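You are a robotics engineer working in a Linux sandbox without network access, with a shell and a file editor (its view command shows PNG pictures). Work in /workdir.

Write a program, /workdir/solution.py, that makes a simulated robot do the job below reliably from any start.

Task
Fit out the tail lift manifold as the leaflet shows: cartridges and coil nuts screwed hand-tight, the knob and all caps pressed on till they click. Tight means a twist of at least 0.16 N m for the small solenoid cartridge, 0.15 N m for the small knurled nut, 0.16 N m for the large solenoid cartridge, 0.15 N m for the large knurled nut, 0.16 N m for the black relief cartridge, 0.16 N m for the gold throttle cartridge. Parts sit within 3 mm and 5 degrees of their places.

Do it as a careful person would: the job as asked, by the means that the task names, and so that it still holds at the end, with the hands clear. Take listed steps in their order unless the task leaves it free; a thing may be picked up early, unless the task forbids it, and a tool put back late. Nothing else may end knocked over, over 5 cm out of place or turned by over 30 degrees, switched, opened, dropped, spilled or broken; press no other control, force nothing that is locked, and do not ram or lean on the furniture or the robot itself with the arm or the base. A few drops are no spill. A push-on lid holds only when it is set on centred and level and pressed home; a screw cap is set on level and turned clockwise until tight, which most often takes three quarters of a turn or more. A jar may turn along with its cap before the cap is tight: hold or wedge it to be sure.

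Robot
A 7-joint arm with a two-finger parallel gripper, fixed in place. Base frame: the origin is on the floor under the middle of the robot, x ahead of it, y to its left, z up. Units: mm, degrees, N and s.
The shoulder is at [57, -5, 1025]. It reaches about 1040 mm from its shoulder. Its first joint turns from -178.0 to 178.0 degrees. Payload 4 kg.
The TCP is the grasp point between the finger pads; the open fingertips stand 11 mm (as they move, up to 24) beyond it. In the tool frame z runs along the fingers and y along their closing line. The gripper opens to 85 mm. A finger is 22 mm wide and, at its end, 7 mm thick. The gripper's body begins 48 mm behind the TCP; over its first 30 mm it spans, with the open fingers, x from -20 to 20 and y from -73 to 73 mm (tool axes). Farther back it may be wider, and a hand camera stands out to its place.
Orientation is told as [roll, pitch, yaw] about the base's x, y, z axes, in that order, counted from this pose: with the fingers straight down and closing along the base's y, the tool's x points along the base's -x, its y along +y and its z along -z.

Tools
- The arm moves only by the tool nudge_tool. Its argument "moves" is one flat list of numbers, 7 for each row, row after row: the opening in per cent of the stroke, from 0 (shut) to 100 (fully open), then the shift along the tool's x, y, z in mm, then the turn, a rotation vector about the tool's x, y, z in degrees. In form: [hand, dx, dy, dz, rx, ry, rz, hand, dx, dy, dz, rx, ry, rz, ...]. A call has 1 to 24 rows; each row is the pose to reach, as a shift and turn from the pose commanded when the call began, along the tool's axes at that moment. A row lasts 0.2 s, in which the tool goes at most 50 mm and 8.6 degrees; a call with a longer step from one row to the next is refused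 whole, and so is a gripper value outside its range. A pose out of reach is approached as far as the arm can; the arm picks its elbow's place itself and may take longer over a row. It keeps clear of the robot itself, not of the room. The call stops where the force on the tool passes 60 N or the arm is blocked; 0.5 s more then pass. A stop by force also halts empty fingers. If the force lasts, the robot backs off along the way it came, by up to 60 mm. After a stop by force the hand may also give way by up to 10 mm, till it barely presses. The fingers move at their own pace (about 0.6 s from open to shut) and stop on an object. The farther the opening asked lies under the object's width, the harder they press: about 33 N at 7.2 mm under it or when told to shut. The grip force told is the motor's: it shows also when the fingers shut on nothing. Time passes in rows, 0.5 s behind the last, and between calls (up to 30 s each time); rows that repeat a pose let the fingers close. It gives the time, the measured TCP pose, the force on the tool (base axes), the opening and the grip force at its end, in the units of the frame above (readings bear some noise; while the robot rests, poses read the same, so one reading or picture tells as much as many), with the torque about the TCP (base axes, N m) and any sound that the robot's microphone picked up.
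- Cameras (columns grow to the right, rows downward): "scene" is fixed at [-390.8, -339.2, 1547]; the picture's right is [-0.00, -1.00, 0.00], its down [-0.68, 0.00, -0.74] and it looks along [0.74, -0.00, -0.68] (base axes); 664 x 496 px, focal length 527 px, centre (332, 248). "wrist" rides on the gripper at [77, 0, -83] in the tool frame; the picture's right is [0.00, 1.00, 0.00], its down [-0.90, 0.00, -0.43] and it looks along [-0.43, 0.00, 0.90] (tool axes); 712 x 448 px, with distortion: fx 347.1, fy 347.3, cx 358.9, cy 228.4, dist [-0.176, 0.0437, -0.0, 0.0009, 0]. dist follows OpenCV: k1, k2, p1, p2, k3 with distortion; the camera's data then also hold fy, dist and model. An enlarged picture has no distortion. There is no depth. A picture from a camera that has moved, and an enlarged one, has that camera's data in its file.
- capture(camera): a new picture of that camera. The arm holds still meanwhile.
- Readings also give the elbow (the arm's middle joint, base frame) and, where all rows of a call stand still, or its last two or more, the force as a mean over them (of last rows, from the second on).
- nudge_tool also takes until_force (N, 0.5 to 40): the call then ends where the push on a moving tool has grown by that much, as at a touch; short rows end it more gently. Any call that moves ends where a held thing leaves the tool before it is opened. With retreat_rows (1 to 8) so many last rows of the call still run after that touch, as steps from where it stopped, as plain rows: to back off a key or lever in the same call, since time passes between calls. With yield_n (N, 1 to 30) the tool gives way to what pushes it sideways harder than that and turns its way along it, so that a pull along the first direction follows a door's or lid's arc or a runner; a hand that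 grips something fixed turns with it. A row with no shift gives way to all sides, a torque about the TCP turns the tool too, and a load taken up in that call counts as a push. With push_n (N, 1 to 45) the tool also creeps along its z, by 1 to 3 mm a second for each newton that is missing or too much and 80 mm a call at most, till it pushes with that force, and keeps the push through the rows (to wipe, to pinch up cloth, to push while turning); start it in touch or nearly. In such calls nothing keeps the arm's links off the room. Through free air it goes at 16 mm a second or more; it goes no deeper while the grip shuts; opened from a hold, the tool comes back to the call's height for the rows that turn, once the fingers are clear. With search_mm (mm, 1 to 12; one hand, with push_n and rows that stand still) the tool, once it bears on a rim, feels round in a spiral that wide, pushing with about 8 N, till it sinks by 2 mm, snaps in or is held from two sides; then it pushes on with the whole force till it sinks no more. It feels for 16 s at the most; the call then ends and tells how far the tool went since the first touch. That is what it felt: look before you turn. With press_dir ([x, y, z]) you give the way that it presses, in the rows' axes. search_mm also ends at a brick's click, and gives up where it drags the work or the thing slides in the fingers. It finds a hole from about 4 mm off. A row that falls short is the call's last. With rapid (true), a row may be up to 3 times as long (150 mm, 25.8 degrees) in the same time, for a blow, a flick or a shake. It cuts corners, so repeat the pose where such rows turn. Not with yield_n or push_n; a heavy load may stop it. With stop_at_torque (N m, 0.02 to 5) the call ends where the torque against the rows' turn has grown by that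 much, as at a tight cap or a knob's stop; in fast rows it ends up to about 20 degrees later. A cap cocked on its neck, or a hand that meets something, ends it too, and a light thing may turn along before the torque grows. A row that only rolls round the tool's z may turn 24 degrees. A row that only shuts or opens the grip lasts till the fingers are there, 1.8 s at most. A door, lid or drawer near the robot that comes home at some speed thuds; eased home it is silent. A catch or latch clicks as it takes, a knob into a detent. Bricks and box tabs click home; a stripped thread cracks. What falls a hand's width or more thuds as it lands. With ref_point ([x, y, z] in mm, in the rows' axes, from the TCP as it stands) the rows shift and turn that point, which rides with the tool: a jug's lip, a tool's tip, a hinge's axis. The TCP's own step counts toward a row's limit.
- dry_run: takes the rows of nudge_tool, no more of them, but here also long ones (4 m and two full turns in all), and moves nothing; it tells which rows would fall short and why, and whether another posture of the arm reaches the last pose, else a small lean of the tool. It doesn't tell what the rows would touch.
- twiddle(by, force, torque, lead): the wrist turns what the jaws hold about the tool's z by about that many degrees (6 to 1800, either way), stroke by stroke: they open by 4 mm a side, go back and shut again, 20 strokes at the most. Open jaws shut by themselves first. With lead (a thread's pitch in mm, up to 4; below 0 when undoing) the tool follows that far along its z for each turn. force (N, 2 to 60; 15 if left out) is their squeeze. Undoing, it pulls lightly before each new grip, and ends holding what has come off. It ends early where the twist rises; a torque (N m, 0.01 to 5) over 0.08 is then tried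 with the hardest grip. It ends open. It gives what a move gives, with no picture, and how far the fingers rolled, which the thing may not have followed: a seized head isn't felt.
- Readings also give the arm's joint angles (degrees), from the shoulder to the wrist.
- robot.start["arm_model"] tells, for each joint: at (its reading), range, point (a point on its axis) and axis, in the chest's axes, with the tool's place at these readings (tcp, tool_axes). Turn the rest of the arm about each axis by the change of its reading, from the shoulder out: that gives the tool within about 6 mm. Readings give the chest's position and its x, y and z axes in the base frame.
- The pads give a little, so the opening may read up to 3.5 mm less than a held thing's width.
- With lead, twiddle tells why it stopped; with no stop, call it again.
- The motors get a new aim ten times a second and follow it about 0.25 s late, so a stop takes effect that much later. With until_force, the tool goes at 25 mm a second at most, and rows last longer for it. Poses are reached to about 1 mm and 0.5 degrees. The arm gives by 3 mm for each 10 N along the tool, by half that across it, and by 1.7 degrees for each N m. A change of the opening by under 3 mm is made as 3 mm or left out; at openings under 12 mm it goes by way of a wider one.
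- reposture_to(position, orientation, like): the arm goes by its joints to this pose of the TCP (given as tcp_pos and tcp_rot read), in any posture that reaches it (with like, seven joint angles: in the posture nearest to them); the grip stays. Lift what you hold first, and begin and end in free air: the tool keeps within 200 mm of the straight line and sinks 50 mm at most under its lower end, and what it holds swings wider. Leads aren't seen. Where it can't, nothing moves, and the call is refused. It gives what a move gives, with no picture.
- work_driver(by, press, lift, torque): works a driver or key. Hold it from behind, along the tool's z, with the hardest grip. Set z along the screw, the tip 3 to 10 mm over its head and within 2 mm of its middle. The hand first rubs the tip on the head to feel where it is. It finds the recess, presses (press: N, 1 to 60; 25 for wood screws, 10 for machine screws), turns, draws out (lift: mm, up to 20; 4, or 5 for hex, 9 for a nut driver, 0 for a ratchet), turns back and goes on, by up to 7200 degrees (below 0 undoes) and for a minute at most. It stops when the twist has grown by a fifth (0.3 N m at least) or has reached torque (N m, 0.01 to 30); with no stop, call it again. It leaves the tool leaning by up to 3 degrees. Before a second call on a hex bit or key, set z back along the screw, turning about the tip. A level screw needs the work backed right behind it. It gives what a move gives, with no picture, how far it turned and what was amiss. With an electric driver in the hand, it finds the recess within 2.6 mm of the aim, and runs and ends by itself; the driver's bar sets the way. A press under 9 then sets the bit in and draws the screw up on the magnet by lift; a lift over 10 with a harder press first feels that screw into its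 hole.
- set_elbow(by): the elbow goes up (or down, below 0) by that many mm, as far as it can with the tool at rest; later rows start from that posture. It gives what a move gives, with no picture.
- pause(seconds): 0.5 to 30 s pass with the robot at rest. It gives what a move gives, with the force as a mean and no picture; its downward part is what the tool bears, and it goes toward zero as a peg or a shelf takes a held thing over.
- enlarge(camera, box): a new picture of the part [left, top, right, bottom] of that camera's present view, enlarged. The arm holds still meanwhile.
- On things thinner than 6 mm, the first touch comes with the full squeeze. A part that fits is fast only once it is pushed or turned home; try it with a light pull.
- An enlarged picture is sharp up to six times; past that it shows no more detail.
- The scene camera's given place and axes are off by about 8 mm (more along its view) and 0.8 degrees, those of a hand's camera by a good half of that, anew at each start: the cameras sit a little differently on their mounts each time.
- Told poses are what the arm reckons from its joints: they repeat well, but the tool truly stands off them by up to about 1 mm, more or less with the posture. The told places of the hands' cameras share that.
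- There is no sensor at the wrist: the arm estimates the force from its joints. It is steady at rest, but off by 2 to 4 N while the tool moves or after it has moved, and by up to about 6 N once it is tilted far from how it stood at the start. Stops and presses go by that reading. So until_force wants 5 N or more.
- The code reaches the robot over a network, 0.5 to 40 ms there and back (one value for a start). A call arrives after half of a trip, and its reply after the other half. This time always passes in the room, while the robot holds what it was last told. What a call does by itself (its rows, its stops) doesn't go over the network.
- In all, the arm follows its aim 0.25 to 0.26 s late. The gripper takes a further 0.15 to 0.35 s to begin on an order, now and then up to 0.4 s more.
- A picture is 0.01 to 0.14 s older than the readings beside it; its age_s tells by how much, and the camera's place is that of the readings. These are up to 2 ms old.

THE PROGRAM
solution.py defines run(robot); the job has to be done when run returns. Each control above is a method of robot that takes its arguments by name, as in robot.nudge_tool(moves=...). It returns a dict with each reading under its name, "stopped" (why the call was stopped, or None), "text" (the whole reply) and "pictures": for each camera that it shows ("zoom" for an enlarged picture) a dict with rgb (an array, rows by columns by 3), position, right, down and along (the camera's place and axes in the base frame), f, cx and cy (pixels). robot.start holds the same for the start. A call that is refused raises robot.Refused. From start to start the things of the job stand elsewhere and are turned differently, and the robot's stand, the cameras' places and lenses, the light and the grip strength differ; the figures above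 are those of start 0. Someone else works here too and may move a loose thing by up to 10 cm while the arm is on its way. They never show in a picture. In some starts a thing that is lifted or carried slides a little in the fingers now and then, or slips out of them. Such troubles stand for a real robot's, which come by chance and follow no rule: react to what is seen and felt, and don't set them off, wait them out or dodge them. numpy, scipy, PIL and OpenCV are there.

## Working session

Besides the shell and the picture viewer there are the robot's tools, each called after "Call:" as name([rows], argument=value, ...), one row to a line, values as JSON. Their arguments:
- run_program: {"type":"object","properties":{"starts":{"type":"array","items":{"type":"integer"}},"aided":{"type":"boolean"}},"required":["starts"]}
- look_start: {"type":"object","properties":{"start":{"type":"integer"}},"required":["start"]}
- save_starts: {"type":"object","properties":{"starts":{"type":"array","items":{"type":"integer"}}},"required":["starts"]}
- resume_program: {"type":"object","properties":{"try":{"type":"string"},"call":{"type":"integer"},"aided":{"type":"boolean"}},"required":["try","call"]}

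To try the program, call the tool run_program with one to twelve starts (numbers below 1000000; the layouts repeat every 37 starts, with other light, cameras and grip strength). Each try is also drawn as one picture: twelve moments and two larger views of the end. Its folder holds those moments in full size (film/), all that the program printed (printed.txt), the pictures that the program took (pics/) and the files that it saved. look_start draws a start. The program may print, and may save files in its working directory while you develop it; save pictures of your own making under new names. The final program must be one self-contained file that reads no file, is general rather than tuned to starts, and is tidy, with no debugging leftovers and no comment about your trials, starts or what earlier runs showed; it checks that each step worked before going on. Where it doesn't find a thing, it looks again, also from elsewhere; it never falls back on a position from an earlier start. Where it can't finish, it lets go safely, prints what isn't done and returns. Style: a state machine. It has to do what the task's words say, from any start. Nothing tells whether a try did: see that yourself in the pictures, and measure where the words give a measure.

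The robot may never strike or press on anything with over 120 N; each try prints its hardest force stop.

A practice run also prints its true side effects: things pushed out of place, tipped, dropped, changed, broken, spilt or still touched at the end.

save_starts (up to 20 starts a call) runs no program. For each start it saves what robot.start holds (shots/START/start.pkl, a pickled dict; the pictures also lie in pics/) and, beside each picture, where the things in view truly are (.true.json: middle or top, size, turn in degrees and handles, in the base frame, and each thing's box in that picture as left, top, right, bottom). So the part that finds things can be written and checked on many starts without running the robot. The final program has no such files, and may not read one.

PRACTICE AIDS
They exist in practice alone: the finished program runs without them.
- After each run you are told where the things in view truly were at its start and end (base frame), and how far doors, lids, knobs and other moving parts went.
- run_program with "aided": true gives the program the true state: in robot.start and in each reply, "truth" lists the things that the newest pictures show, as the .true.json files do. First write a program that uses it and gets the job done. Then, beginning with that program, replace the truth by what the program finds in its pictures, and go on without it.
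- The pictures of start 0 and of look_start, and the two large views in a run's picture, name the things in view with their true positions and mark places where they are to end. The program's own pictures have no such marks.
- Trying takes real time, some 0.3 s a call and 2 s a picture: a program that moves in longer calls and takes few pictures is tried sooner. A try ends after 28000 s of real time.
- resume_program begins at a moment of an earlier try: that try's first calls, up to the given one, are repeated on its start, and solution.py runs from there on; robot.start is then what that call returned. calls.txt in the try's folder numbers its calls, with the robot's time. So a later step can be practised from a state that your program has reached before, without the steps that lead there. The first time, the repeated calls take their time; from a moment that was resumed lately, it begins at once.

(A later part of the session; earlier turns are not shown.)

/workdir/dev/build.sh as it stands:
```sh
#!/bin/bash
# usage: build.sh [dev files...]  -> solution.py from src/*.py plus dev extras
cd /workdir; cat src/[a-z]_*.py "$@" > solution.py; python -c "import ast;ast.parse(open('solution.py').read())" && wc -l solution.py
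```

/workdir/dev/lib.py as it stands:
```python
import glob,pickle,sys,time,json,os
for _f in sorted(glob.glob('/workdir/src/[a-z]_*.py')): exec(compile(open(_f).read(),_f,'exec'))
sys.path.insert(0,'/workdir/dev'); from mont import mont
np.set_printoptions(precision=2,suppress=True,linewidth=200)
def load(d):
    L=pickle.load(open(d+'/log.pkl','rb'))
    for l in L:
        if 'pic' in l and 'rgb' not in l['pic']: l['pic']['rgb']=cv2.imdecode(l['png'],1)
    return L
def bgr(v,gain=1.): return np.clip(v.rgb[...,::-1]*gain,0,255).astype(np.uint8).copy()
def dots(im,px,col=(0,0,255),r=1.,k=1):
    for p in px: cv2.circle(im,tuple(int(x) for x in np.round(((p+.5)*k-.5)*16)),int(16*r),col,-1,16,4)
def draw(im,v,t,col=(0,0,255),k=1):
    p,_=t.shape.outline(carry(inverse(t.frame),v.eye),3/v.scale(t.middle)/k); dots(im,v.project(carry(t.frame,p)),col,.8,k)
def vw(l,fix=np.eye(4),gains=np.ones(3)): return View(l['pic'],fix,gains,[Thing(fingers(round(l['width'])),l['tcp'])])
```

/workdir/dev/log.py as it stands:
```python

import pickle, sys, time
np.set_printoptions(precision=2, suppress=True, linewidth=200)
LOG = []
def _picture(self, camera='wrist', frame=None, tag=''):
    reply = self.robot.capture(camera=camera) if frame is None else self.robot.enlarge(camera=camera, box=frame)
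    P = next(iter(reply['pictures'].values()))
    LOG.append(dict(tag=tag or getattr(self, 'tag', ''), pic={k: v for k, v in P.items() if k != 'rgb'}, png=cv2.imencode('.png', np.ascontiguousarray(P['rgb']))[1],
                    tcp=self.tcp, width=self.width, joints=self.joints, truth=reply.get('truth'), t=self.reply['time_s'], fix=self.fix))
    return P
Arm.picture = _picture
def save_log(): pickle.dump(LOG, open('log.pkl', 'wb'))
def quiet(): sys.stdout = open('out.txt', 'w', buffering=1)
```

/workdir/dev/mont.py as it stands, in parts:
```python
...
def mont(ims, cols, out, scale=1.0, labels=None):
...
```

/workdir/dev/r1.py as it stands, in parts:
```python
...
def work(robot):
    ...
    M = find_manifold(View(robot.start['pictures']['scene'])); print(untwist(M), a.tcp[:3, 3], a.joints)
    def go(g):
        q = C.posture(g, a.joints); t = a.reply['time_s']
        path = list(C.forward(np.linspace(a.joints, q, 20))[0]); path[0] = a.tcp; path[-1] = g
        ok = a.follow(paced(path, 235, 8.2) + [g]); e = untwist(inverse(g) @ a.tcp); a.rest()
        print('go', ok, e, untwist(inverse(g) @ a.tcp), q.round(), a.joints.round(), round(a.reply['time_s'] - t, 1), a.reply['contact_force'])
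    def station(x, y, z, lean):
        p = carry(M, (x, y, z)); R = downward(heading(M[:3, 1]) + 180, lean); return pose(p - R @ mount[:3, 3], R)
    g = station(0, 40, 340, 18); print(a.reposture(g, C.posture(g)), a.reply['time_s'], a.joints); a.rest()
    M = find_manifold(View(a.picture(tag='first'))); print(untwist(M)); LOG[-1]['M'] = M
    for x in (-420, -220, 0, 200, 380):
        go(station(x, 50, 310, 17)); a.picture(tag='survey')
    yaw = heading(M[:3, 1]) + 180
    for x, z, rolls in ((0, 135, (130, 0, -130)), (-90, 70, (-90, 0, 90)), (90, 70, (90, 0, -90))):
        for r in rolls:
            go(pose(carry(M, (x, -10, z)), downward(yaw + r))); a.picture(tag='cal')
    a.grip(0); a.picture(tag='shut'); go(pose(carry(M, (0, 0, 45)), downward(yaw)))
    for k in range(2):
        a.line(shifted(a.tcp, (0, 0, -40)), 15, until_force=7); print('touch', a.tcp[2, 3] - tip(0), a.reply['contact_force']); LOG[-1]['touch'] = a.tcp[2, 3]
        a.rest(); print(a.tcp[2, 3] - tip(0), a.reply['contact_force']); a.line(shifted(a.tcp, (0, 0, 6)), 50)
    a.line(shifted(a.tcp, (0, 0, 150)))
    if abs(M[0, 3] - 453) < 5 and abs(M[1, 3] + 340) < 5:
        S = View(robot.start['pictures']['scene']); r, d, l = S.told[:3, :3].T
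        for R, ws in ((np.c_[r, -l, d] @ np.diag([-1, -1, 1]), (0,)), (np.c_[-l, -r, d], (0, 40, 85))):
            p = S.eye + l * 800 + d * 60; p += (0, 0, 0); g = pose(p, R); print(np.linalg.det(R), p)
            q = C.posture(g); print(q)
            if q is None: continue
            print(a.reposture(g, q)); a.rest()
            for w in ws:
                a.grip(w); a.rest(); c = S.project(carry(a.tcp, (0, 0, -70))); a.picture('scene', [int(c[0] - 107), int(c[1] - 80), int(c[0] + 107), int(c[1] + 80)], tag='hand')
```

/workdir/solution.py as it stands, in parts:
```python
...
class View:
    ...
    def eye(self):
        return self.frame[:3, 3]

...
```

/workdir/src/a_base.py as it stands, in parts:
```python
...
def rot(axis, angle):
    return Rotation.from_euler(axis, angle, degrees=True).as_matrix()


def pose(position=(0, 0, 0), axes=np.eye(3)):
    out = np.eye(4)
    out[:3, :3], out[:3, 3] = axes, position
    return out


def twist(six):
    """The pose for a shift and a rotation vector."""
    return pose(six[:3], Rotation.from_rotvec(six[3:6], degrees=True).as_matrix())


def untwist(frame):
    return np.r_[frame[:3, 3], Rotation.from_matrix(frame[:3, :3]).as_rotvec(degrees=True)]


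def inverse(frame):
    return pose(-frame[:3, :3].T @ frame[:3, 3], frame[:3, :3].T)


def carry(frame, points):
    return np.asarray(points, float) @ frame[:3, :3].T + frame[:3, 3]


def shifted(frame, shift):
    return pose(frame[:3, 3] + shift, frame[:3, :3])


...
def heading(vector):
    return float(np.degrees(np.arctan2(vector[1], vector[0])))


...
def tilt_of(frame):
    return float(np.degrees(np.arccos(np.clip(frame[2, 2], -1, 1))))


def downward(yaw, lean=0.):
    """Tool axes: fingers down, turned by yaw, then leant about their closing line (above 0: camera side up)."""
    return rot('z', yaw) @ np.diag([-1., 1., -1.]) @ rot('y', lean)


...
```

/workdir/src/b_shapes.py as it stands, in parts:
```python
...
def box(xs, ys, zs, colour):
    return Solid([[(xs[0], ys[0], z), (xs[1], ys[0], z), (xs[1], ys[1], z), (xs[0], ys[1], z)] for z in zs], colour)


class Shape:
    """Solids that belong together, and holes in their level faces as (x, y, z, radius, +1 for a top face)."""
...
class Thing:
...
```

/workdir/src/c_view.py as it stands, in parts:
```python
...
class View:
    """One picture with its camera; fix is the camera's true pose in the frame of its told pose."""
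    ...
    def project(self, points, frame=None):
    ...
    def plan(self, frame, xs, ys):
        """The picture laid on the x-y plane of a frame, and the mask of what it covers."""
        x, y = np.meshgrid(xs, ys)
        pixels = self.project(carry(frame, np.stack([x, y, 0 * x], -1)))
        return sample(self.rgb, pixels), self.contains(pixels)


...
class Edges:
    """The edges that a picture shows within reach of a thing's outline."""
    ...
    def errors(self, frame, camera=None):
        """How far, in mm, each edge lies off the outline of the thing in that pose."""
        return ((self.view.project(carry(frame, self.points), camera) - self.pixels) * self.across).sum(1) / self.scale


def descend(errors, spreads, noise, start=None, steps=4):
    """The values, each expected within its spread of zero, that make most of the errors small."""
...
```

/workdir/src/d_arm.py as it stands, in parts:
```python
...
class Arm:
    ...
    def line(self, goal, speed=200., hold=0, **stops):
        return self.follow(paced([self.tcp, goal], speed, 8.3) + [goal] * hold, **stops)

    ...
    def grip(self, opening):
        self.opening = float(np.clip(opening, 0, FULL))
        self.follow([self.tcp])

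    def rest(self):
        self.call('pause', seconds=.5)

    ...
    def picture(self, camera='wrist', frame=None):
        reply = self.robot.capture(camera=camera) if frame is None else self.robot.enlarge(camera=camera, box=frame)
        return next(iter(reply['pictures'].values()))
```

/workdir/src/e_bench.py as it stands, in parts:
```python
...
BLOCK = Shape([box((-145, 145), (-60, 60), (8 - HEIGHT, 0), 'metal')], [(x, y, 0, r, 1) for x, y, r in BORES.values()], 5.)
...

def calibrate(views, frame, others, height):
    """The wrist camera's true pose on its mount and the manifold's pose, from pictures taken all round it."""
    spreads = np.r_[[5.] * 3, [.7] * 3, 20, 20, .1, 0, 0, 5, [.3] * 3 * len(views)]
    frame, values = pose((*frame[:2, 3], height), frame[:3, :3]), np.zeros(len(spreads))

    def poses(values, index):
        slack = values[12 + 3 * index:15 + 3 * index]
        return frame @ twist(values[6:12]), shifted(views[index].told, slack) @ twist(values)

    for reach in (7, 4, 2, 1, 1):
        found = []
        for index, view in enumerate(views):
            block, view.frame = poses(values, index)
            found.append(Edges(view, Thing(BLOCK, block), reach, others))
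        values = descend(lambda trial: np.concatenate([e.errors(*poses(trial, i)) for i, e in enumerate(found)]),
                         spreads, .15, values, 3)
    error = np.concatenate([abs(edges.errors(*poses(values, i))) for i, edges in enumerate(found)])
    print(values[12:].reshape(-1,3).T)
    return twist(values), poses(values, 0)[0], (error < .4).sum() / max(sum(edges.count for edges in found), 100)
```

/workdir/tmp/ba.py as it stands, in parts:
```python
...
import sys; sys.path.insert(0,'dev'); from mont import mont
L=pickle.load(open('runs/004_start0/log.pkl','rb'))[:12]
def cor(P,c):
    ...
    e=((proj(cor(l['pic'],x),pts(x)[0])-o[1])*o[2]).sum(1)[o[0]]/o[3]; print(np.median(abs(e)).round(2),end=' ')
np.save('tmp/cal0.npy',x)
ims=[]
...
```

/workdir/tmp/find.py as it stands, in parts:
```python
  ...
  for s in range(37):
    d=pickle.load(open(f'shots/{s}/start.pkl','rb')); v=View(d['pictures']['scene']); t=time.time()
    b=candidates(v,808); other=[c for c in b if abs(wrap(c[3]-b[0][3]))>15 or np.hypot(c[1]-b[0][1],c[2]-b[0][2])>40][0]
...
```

View /workdir/tmp/a.png

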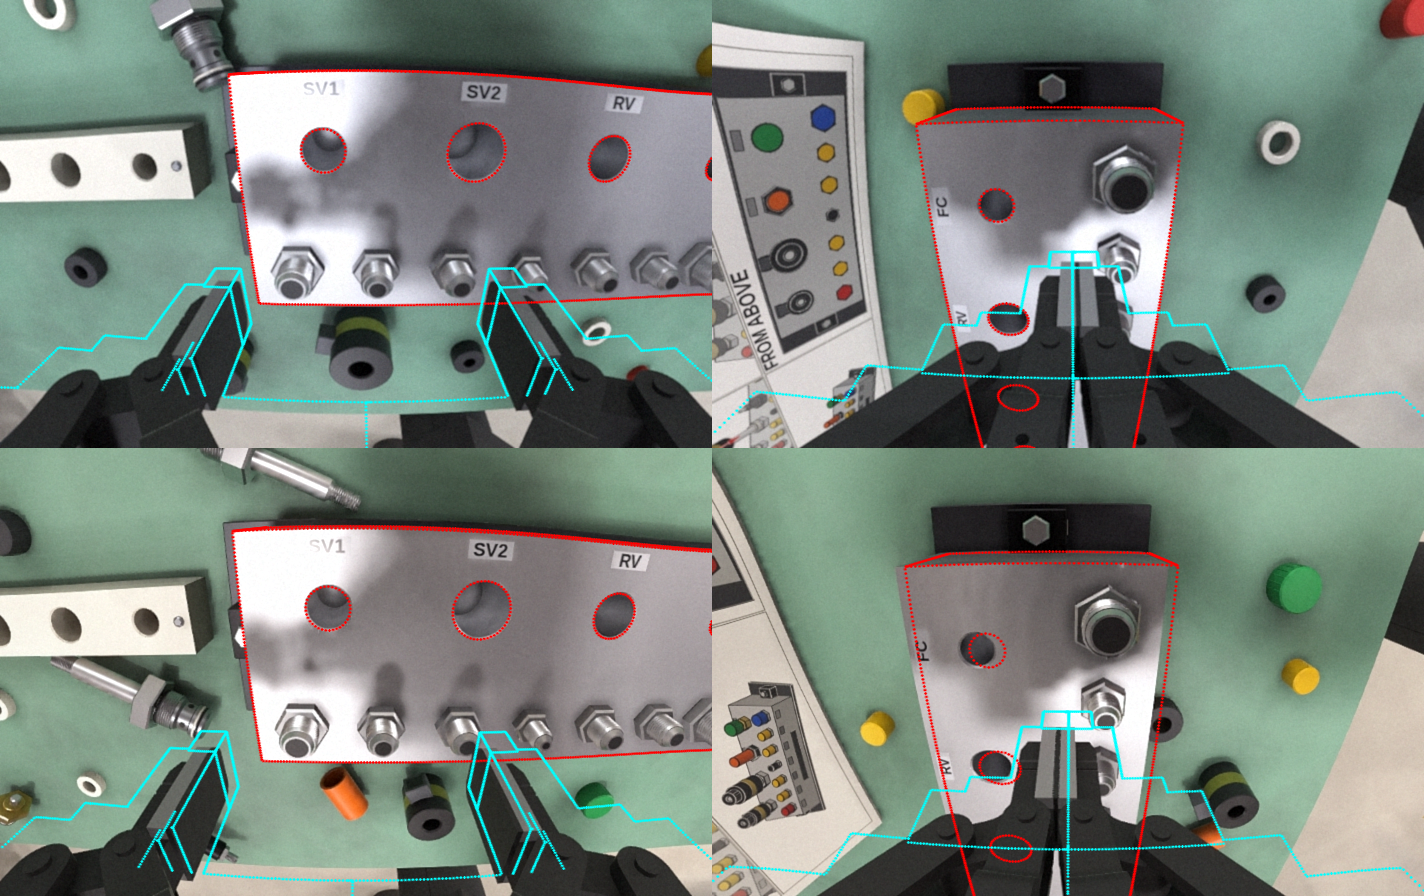

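```bash
cd /workdir; python - <<'E'
s=open('src/e_bench.py').read()
s=s[:s.index('def calibrate')]+'''def calibrate(views, frame, others, height):
    """The wrist camera's true pose on its mount and the manifold's pose, from pictures taken all round it.

    Also gives the share of the edges that agree with both."""
    frame = pose((*frame[:2, 3], height), frame[:3, :3])
    spreads = np.r_[[5.] * 3, [.7] * 3, 20, 20, .1, 0, 0, 5, [.3] * 3 * len(views)]
    blocks = [max((fit(Thing(BLOCK, frame), [view], (12, 12, 5, .5, .5, 2), (reach, reach / 2, 4, 2, 1), others)
                   for reach in (8, 18)), key=lambda result: result[1])[0] for view in views]

    def poses(values, index):
        slack = values[12 + 3 * index:15 + 3 * index]
        return frame @ twist(values[6:12]), shifted(views[index].told, slack) @ twist(values)

    values = np.zeros(len(spreads))
    for _ in range(2):
        found = [Edges(view, block, 1, others) for view, block in zip(views, blocks)]
        values = descend(lambda trial: np.concatenate([e.errors(*poses(trial, i)) for i, e in enumerate(found)]),
                         spreads, .15, values, 6)
        blocks = [Thing(BLOCK, view.frame @ inverse(poses(values, index)[1]) @ poses(values, index)[0])
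                  for index, view in enumerate(views)]
    error = np.concatenate([abs(edges.errors(*poses(values, i))) for i, edges in enumerate(found)])
    return twist(values), poses(values, 0)[0], (error < .4).sum() / max(sum(edges.count for edges in found), 100)
'''
open('src/e_bench.py','w').write(s)
E
cat > tmp/q.py <<'E'
exec(open('dev/lib.py').read())
ims=[]
for s in (0,1,2):
    L=load(f'runs/011_start{s}'); M=L[0]['M']; t=time.time()
    z=[float(x.split()[1]) for x in open(f'runs/011_start{s}/out.txt') if x.startswith('touch')][0]
    T,q=fit(Thing(BLOCK,M),[vw(L[0])],(20,20,0,0,0,5),(8,5,2,1))
    V=[vw(l) for l in L if l['tag']=='cal']
    fix,M,q=calibrate(V,T.frame,(),z); print(untwist(fix),untwist(M),q,time.time()-t)
    pickle.dump((fix,M),open(f'runs/011_start{s}/cal.pkl','wb'))
    for l in L[1:6:2]+L[6:15]:
        T,q=fit(Thing(BLOCK,M),[vw(l,fix)],(2,2,2,0,0,.5),(2,1)); print('  ',untwist(inverse(M)@T.frame)[[0,1,2,5]],round(q,2),end='')
    print()
    for l in (L[15],):
        v=vw(l,fix); F=l['tcp']@pose((11,0,0),np.array([[0,0,1],[1,0,0],[0,1,0.]]))
        im=v.plan(F,np.arange(-25,25,.1),np.arange(32,-30,-.1))[0][...,::-1]; im=(255*(im/255)**.6).astype(np.uint8).copy()
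        for y in range(-20,21,5): cv2.line(im,(250+10*y,0),(250+10*y,620),(0,0,255) if y else (255,0,0),1)
        for z in range(-25,31,5): cv2.line(im,(0,320-10*z),(500,320-10*z),(0,0,255) if z else (255,0,0),1)
        ims.append(im)
mont(ims,3,'tmp/a.png')
E
python tmp/q.py
```

```text
[-1.33  3.97 -0.71  0.26 -0.19 -0.01] [ 451.69 -339.57  808.71   -0.     -0.   -135.1 ] 0.8044554455445545 1.8438255786895752
   [-0.69  0.46  0.03 -0.05] 0.84   [-0.05  0.61  0.2  -0.05] 0.93   [0.86 0.79 0.55 0.03] 0.93   [-0.28  0.   -0.65 -0.14] 0.95   [-0.14  0.09  0.13  0.02] 0.91   [ 0.1  -0.15  0.04  0.01] 0.94   [ 0.06  0.15  0.25 -0.04] 0.84   [-0.17 -0.01  0.12  0.02] 0.87   [ 0.32 -0.11 -0.07 -0.02] 0.85   [-0.03  0.17 -0.05 -0.  ] 0.91   [ 0.31 -0.04  0.15  0.03] 0.91   [-0.16 -0.    0.04 -0.04] 0.87
[ 3.77 -2.09  1.76  0.23  0.41 -0.1 ] [ 486.78 -375.66  807.12   -0.     -0.   -135.15] 0.7614457831325301 1.8537495136260986
   [-0.21  0.22  0.15 -0.09] 0.89   [-0.49  0.19  0.2  -0.04] 0.94   [-0.35  0.68  0.15 -0.02] 0.94   [ 0.19 -0.03 -0.14  0.01] 0.94   [-0.15  0.02 -0.17 -0.02] 0.7   [ 0.28 -0.03 -0.08  0.04] 0.82   [ 0.26 -0.12  0.22 -0.06] 0.86   [0.09 0.02 0.02 0.  ] 0.86   [0.07 0.07 0.13 0.01] 0.82   [-0.28  0.12  0.05  0.02] 0.88   [ 0.05 -0.07  0.06 -0.01] 0.89   [-0.38 -0.    0.06 -0.04] 0.83
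[-1.41 -1.82 -3.66 -0.08 -0.31 -0.18] [ 418.06 -375.31  808.51   -0.     -0.   -134.88] 0.7497034400948992 1.8913586139678955
   [-1.2   0.13 -0.13 -0.03] 0.89   [-0.08  0.34  0.68 -0.11] 0.93   [ 1.45 -0.41 -0.13 -0.07] 0.94   [ 0.04 -0.04  0.28 -0.03] 0.76   [ 0.05  0.09 -0.2   0.03] 0.72   [-0.02  0.13  0.04 -0.05] 0.76   [-0.52 -0.15 -0.42  0.02] 0.9   [-0.34  0.04 -0.24  0.03] 0.86   [-0.21  0.02  0.21 -0.04] 0.88   [ 0.28 -0.05  0.03 -0.  ] 0.94   [ 0.21 -0.05  0.03  0.  ] 0.91   [0.27 0.   0.02 0.02] 0.8
```

View /workdir/tmp/a.png

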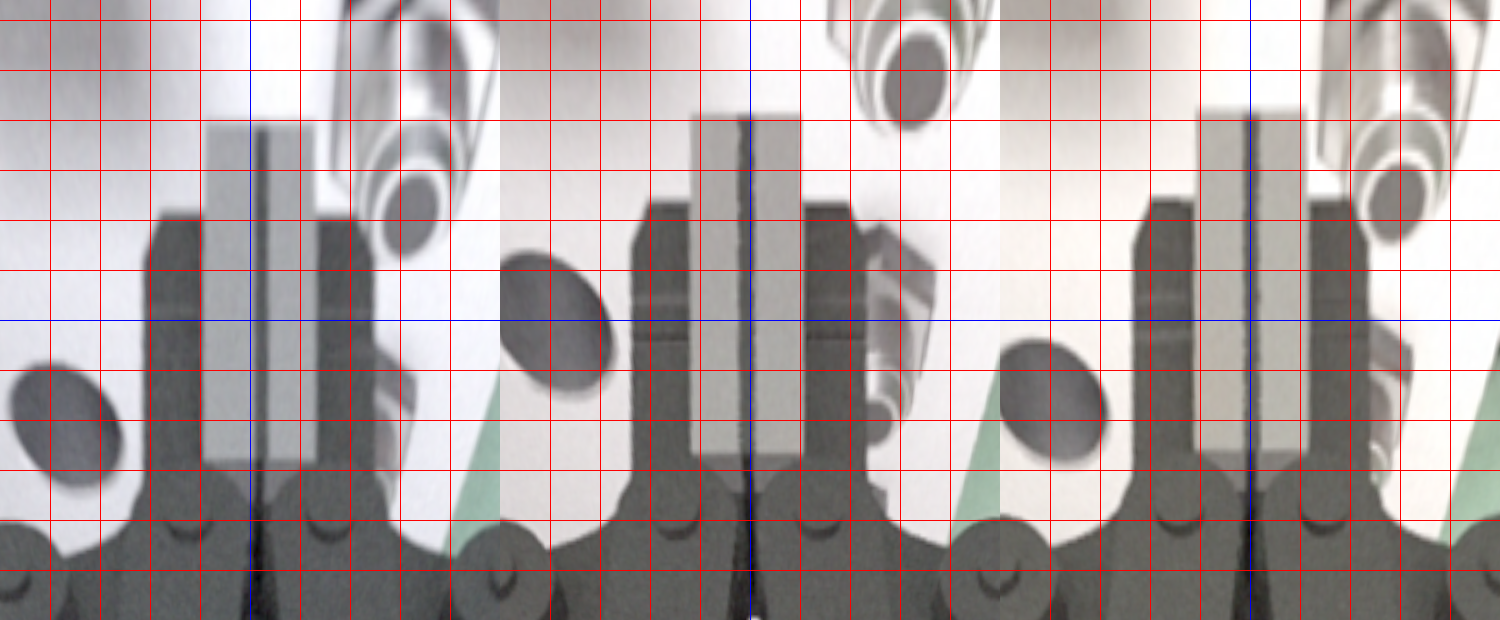

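```bash
cd /workdir; cat > tmp/q.py <<'E'
exec(open('dev/lib.py').read())
ims=[]
def grid(im,xs,ys,st):
    k=xs[1]-xs[0]
    for x in range(int(np.ceil(xs[0]/st))*st,int(xs[-1]),st): u=int(round((x-xs[0])/k)); cv2.line(im,(u,0),(u,im.shape[0]),(255,0,255),1); cv2.putText(im,str(x),(u+2,12),0,.4,(0,0,255))
    for y in range(int(np.ceil(ys[-1]/st))*st,int(ys[0]),st): u=int(round((ys[0]-y)/k)); cv2.line(im,(0,u),(im.shape[1],u),(255,0,255),1); cv2.putText(im,str(y),(2,u-2),0,.4,(0,0,255))
    return im
for s in (0,1):
    L=load(f'runs/011_start{s}'); fix,M=pickle.load(open(f'runs/011_start{s}/cal.pkl','rb'))
    xs=np.arange(-440,-130,.4); ys=np.arange(75,-75,-.4)
    for i in (1,2):
        ims.append(grid(vw(L[i],fix).plan(M@pose((0,0,-38)),xs,ys)[0][...,::-1].astype(np.uint8).copy(),xs,ys,50))
    xs=np.arange(-390,385,1.); ys=np.arange(400,25,-1.)
    ims.append(grid(vw(L[0],fix).plan(M@pose((0,0,-68)),xs,ys)[0][...,::-1].astype(np.uint8).copy(),xs,ys,100))
    S=View(pickle.load(open(f'shots/{s}/start.pkl','rb'))['pictures']['scene'])
    ims.append(cv2.resize(bgr(S)[40:290,200:664],None,fx=1.5,fy=1.5))
mont(ims,2,'tmp/a.png')
E
python tmp/q.py
```

```text
(no output)
```

View /workdir/tmp/a.png

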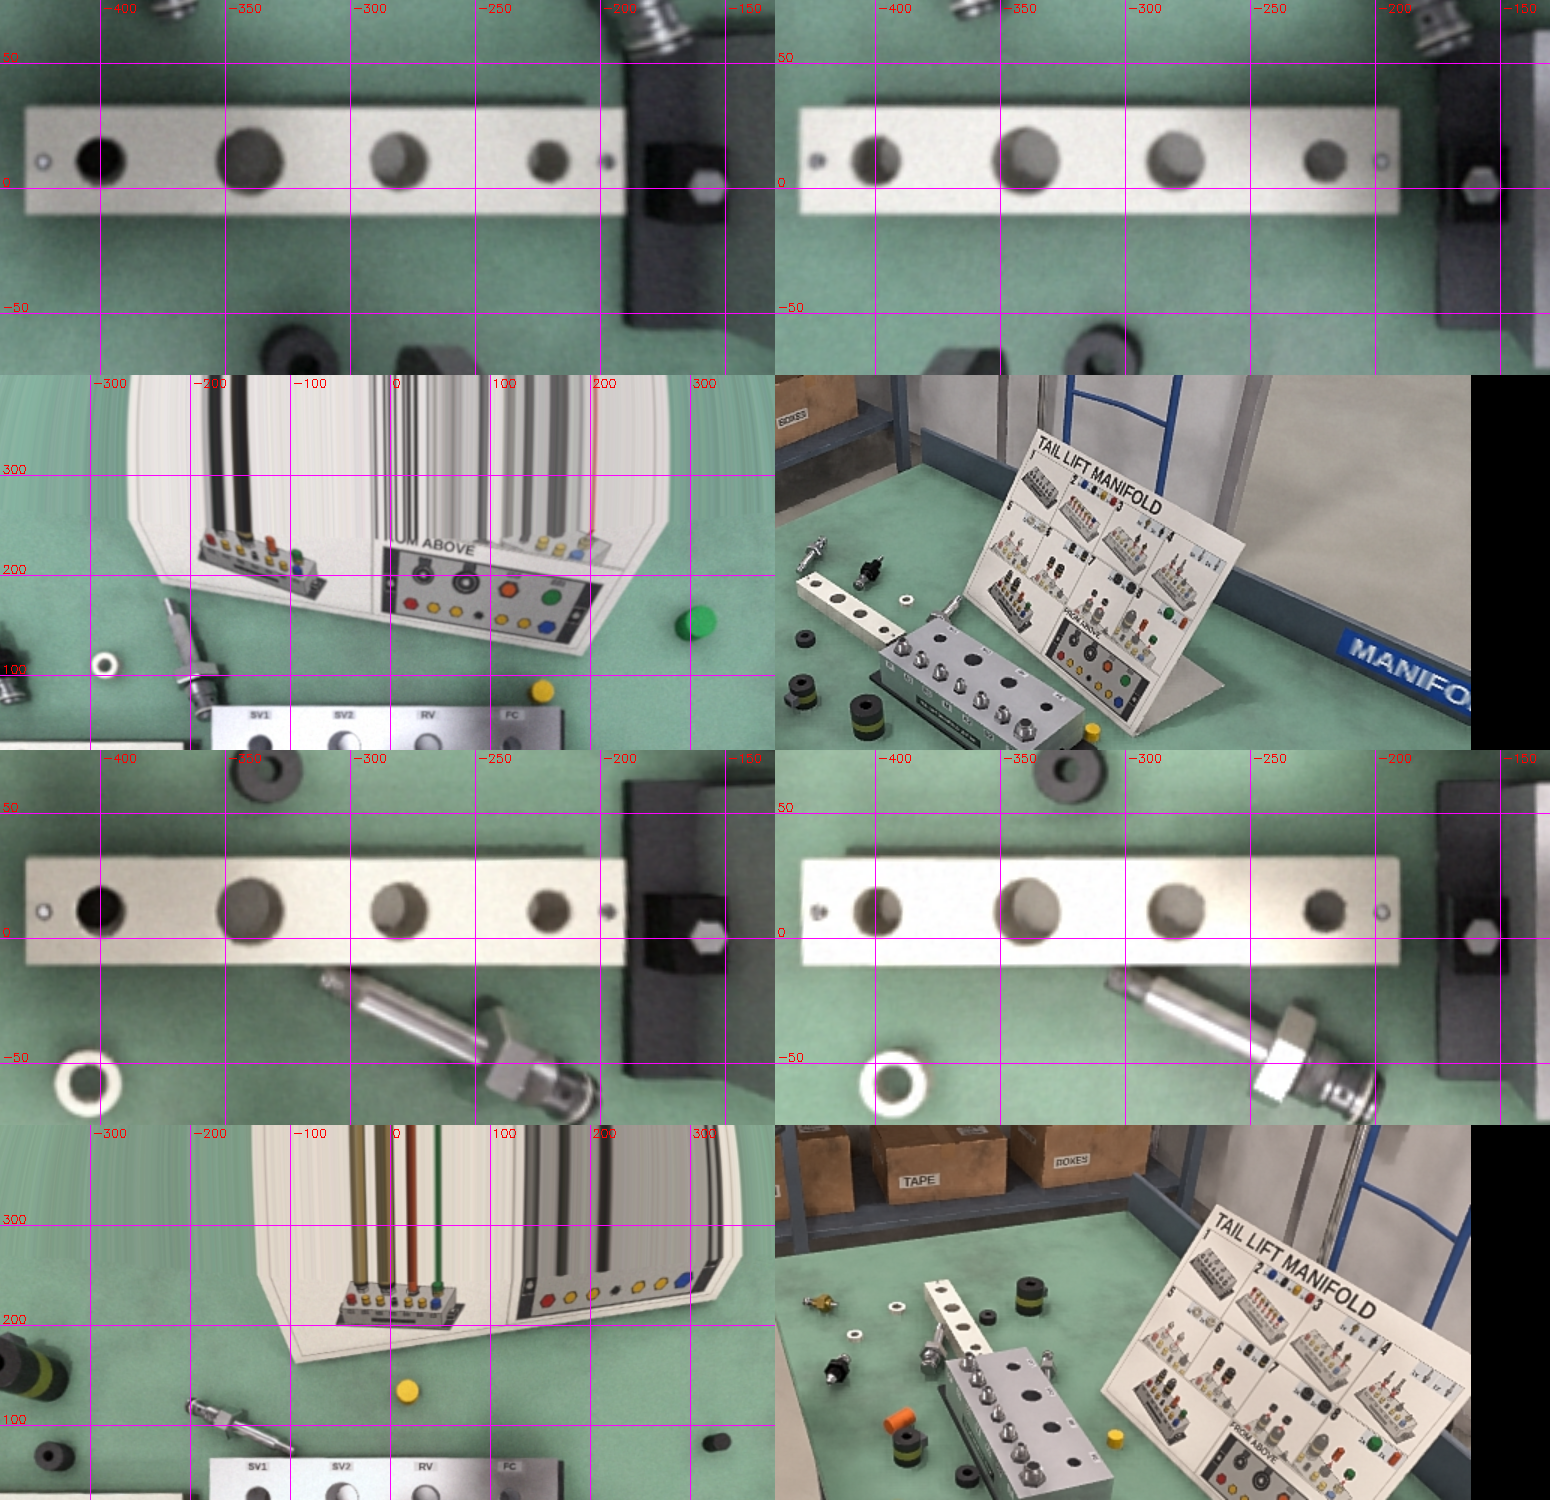

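```bash
cd /workdir; cat > tmp/q.py <<'E'
exec(open('dev/lib.py').read())
def grid(im,xs,ys,st):
    k=xs[1]-xs[0]
    for x in range(int(np.ceil(xs[0]/st))*st,int(xs[-1]),st): u=int(round((x-xs[0])/k)); cv2.line(im,(u,0),(u,im.shape[0]),(255,0,255),1); cv2.putText(im,str(x),(u+2,12),0,.4,(0,0,255))
    for y in range(int(np.ceil(ys[-1]/st))*st,int(ys[0]),st): u=int(round((ys[0]-y)/k)); cv2.line(im,(0,u),(im.shape[1],u),(255,0,255),1); cv2.putText(im,str(y),(2,u-2),0,.4,(0,0,255))
    return im
L=load('runs/011_start0'); fix,M=pickle.load(open('runs/011_start0/cal.pkl','rb'))
sheet=Shape([box((-212.5,212.5),(0,2),(0,300),'white')])
best=None
for lean in (15,20,25,30):
    F=M@pose((-18.5,156,-68),rot('z',-9.75)@rot('x',-lean))
    T,q=fit(Thing(sheet,F),[vw(l,fix) for l in L[:7]+L[8:9]],(3,3,0,5,0,1),(8,4,2,1),[Thing(BLOCK,M)],pivot=M@pose((-18.5,156,-68),rot('z',-9.75))); G=inverse(M)@T.frame
    print(lean,G[:3,3],tilt_of(G),heading(G[:3,0]),q)
    if best is None or q>best[0]: best=(q,T.frame)
S=View(pickle.load(open('shots/0/start.pkl','rb'))['pictures']['scene'])
px=np.array([(375.3,76),(513.3,152.7),(441.3,280),(324.7,190)])
r=least_squares(lambda v:np.r_[(S.project(carry(best[1],[(-212.5,0,v[0]),(212.5,0,v[0]),(212.5,0,0),(-212.5,0,0)]),S.told@twist(np.r_[0,0,v[4],v[1:4]]))-px).ravel(),v[4]/10],[300,0,0,0,0]); print(r.x,r.fun)
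ims=[]
g=lambda im:(255*(im[...,::-1]/255)**.6).astype(np.uint8).copy()
xs=np.arange(120,200,.2); ys=np.arange(80,-80,-.2)
for i,z in ((14,-60),(5,-60),(14,-45),(5,-45)): ims.append(grid(g(vw(L[i],fix).plan(M@pose((0,0,z)),xs,ys)[0]),xs,ys,10))
mont(ims,4,'tmp/a.png')
L4=load('runs/004_start0'); c=np.load('tmp/cal0.npy'); M4=pose(c[6:9],rot('z',c[9])); ims=[]
for i,xs in ((6,np.arange(-140,20,.1)),(7,np.arange(-20,140,.1))):
    ys=np.arange(32,-8,-.1); ims.append(grid(g(View(L4[i]['pic'],twist(c)).plan(M4@pose((0,-34.3,0),rot('x',90)),xs,ys)[0]),xs,ys,10))
mont(ims,1,'tmp/b.png'); cv2.imwrite('tmp/a.png',np.vstack([cv2.imread('tmp/a.png')[:,:1600],cv2.imread('tmp/b.png')[:,:1600]]))
E
python tmp/q.py
```

```text
15 [-17.81 155.49 -68.  ] 15.83694070224264 -9.872136589082396 0.6773547094188377
20 [-19.05 155.7  -68.  ] 23.1621579740882 -9.891955561048238 0.7349896480331263
25 [-19.13 155.67 -68.  ] 28.267412382700346 -9.918290230417421 0.8256302521008403
30 [-19.08 155.66 -68.  ] 28.32567977854892 -9.913264608866985 0.819327731092437
[303.89   0.95  -0.59   0.62   2.83] [-1.22  0.4  -0.38 -0.98 -0.83  2.07  2.44 -1.54  0.28]
```

View /workdir/tmp/a.png

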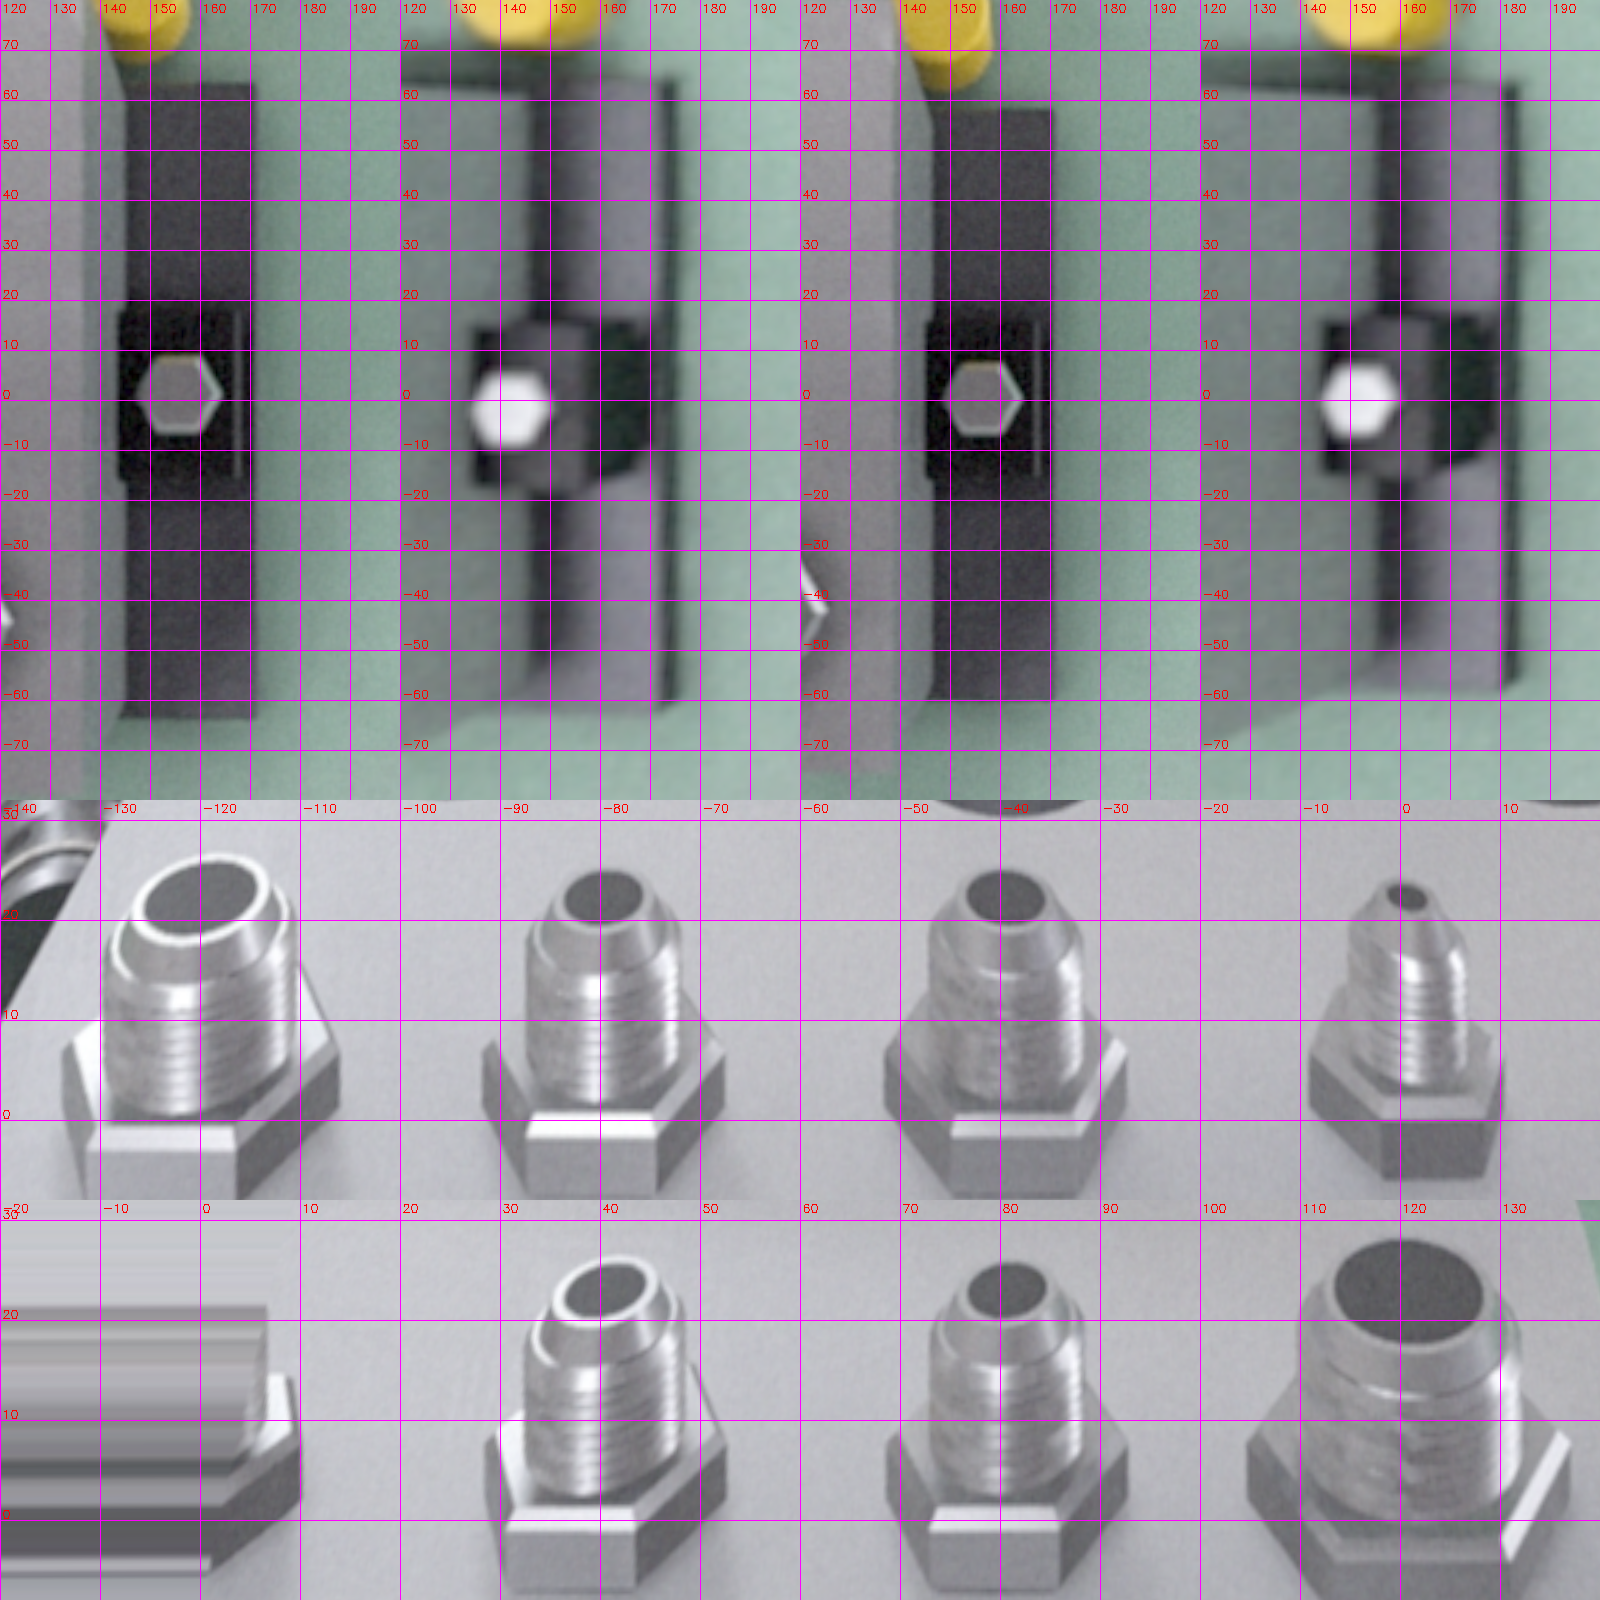

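```bash
cd /workdir; python - <<'E'
s=open('dev/r1.py').read()
s=s.replace("station(x, 50, 310, 17)","station(x, 50, 335, 21)").replace("station(0, 40, 340, 18)","station(0, 40, 350, 21)")
s=s.replace("""    a.grip(0); a.picture(tag='shut'); go(pose(carry(M, (0, 0, 45)), downward(yaw)))
    for k in range(2):
        a.line(shifted(a.tcp, (0, 0, -40)), 15, until_force=7)""","""    a.grip(30); a.rest(); a.picture(tag='half'); a.grip(0); a.rest(); a.picture(tag='shut'); go(pose(carry(M, (0, 0, 33)), downward(yaw)))
    for k in range(1):
        a.line(shifted(a.tcp, (0, 0, -25)), 6, until_force=7)""")
s=s.replace("if abs(M[0, 3] - 453) < 5 and abs(M[1, 3] + 340) < 5:","S = View(robot.start['pictures']['scene'])\n    if S.eye[0] < 0 and abs(S.eye[1] + 330) < 120 and abs(S.told[1, 2]) < .2:")
s=s.replace("for R, ws in ((np.c_[r, -l, d] @ np.diag([-1, -1, 1]), (0,)), (np.c_[-l, -r, d], (0, 40, 85))):","for R, ws in ((np.c_[r, -l, d], (30,)), (np.c_[l, r, d], (0, 40, 85))):")
s=s.replace("p = S.eye + l * 800 + d * 60;","p = S.eye + l * 760 + d * -60 + r * 60;")
open('dev/r1.py','w').write(s)
E
dev/build.sh dev/log.py dev/r1.py
```

```text
663 solution.py
```

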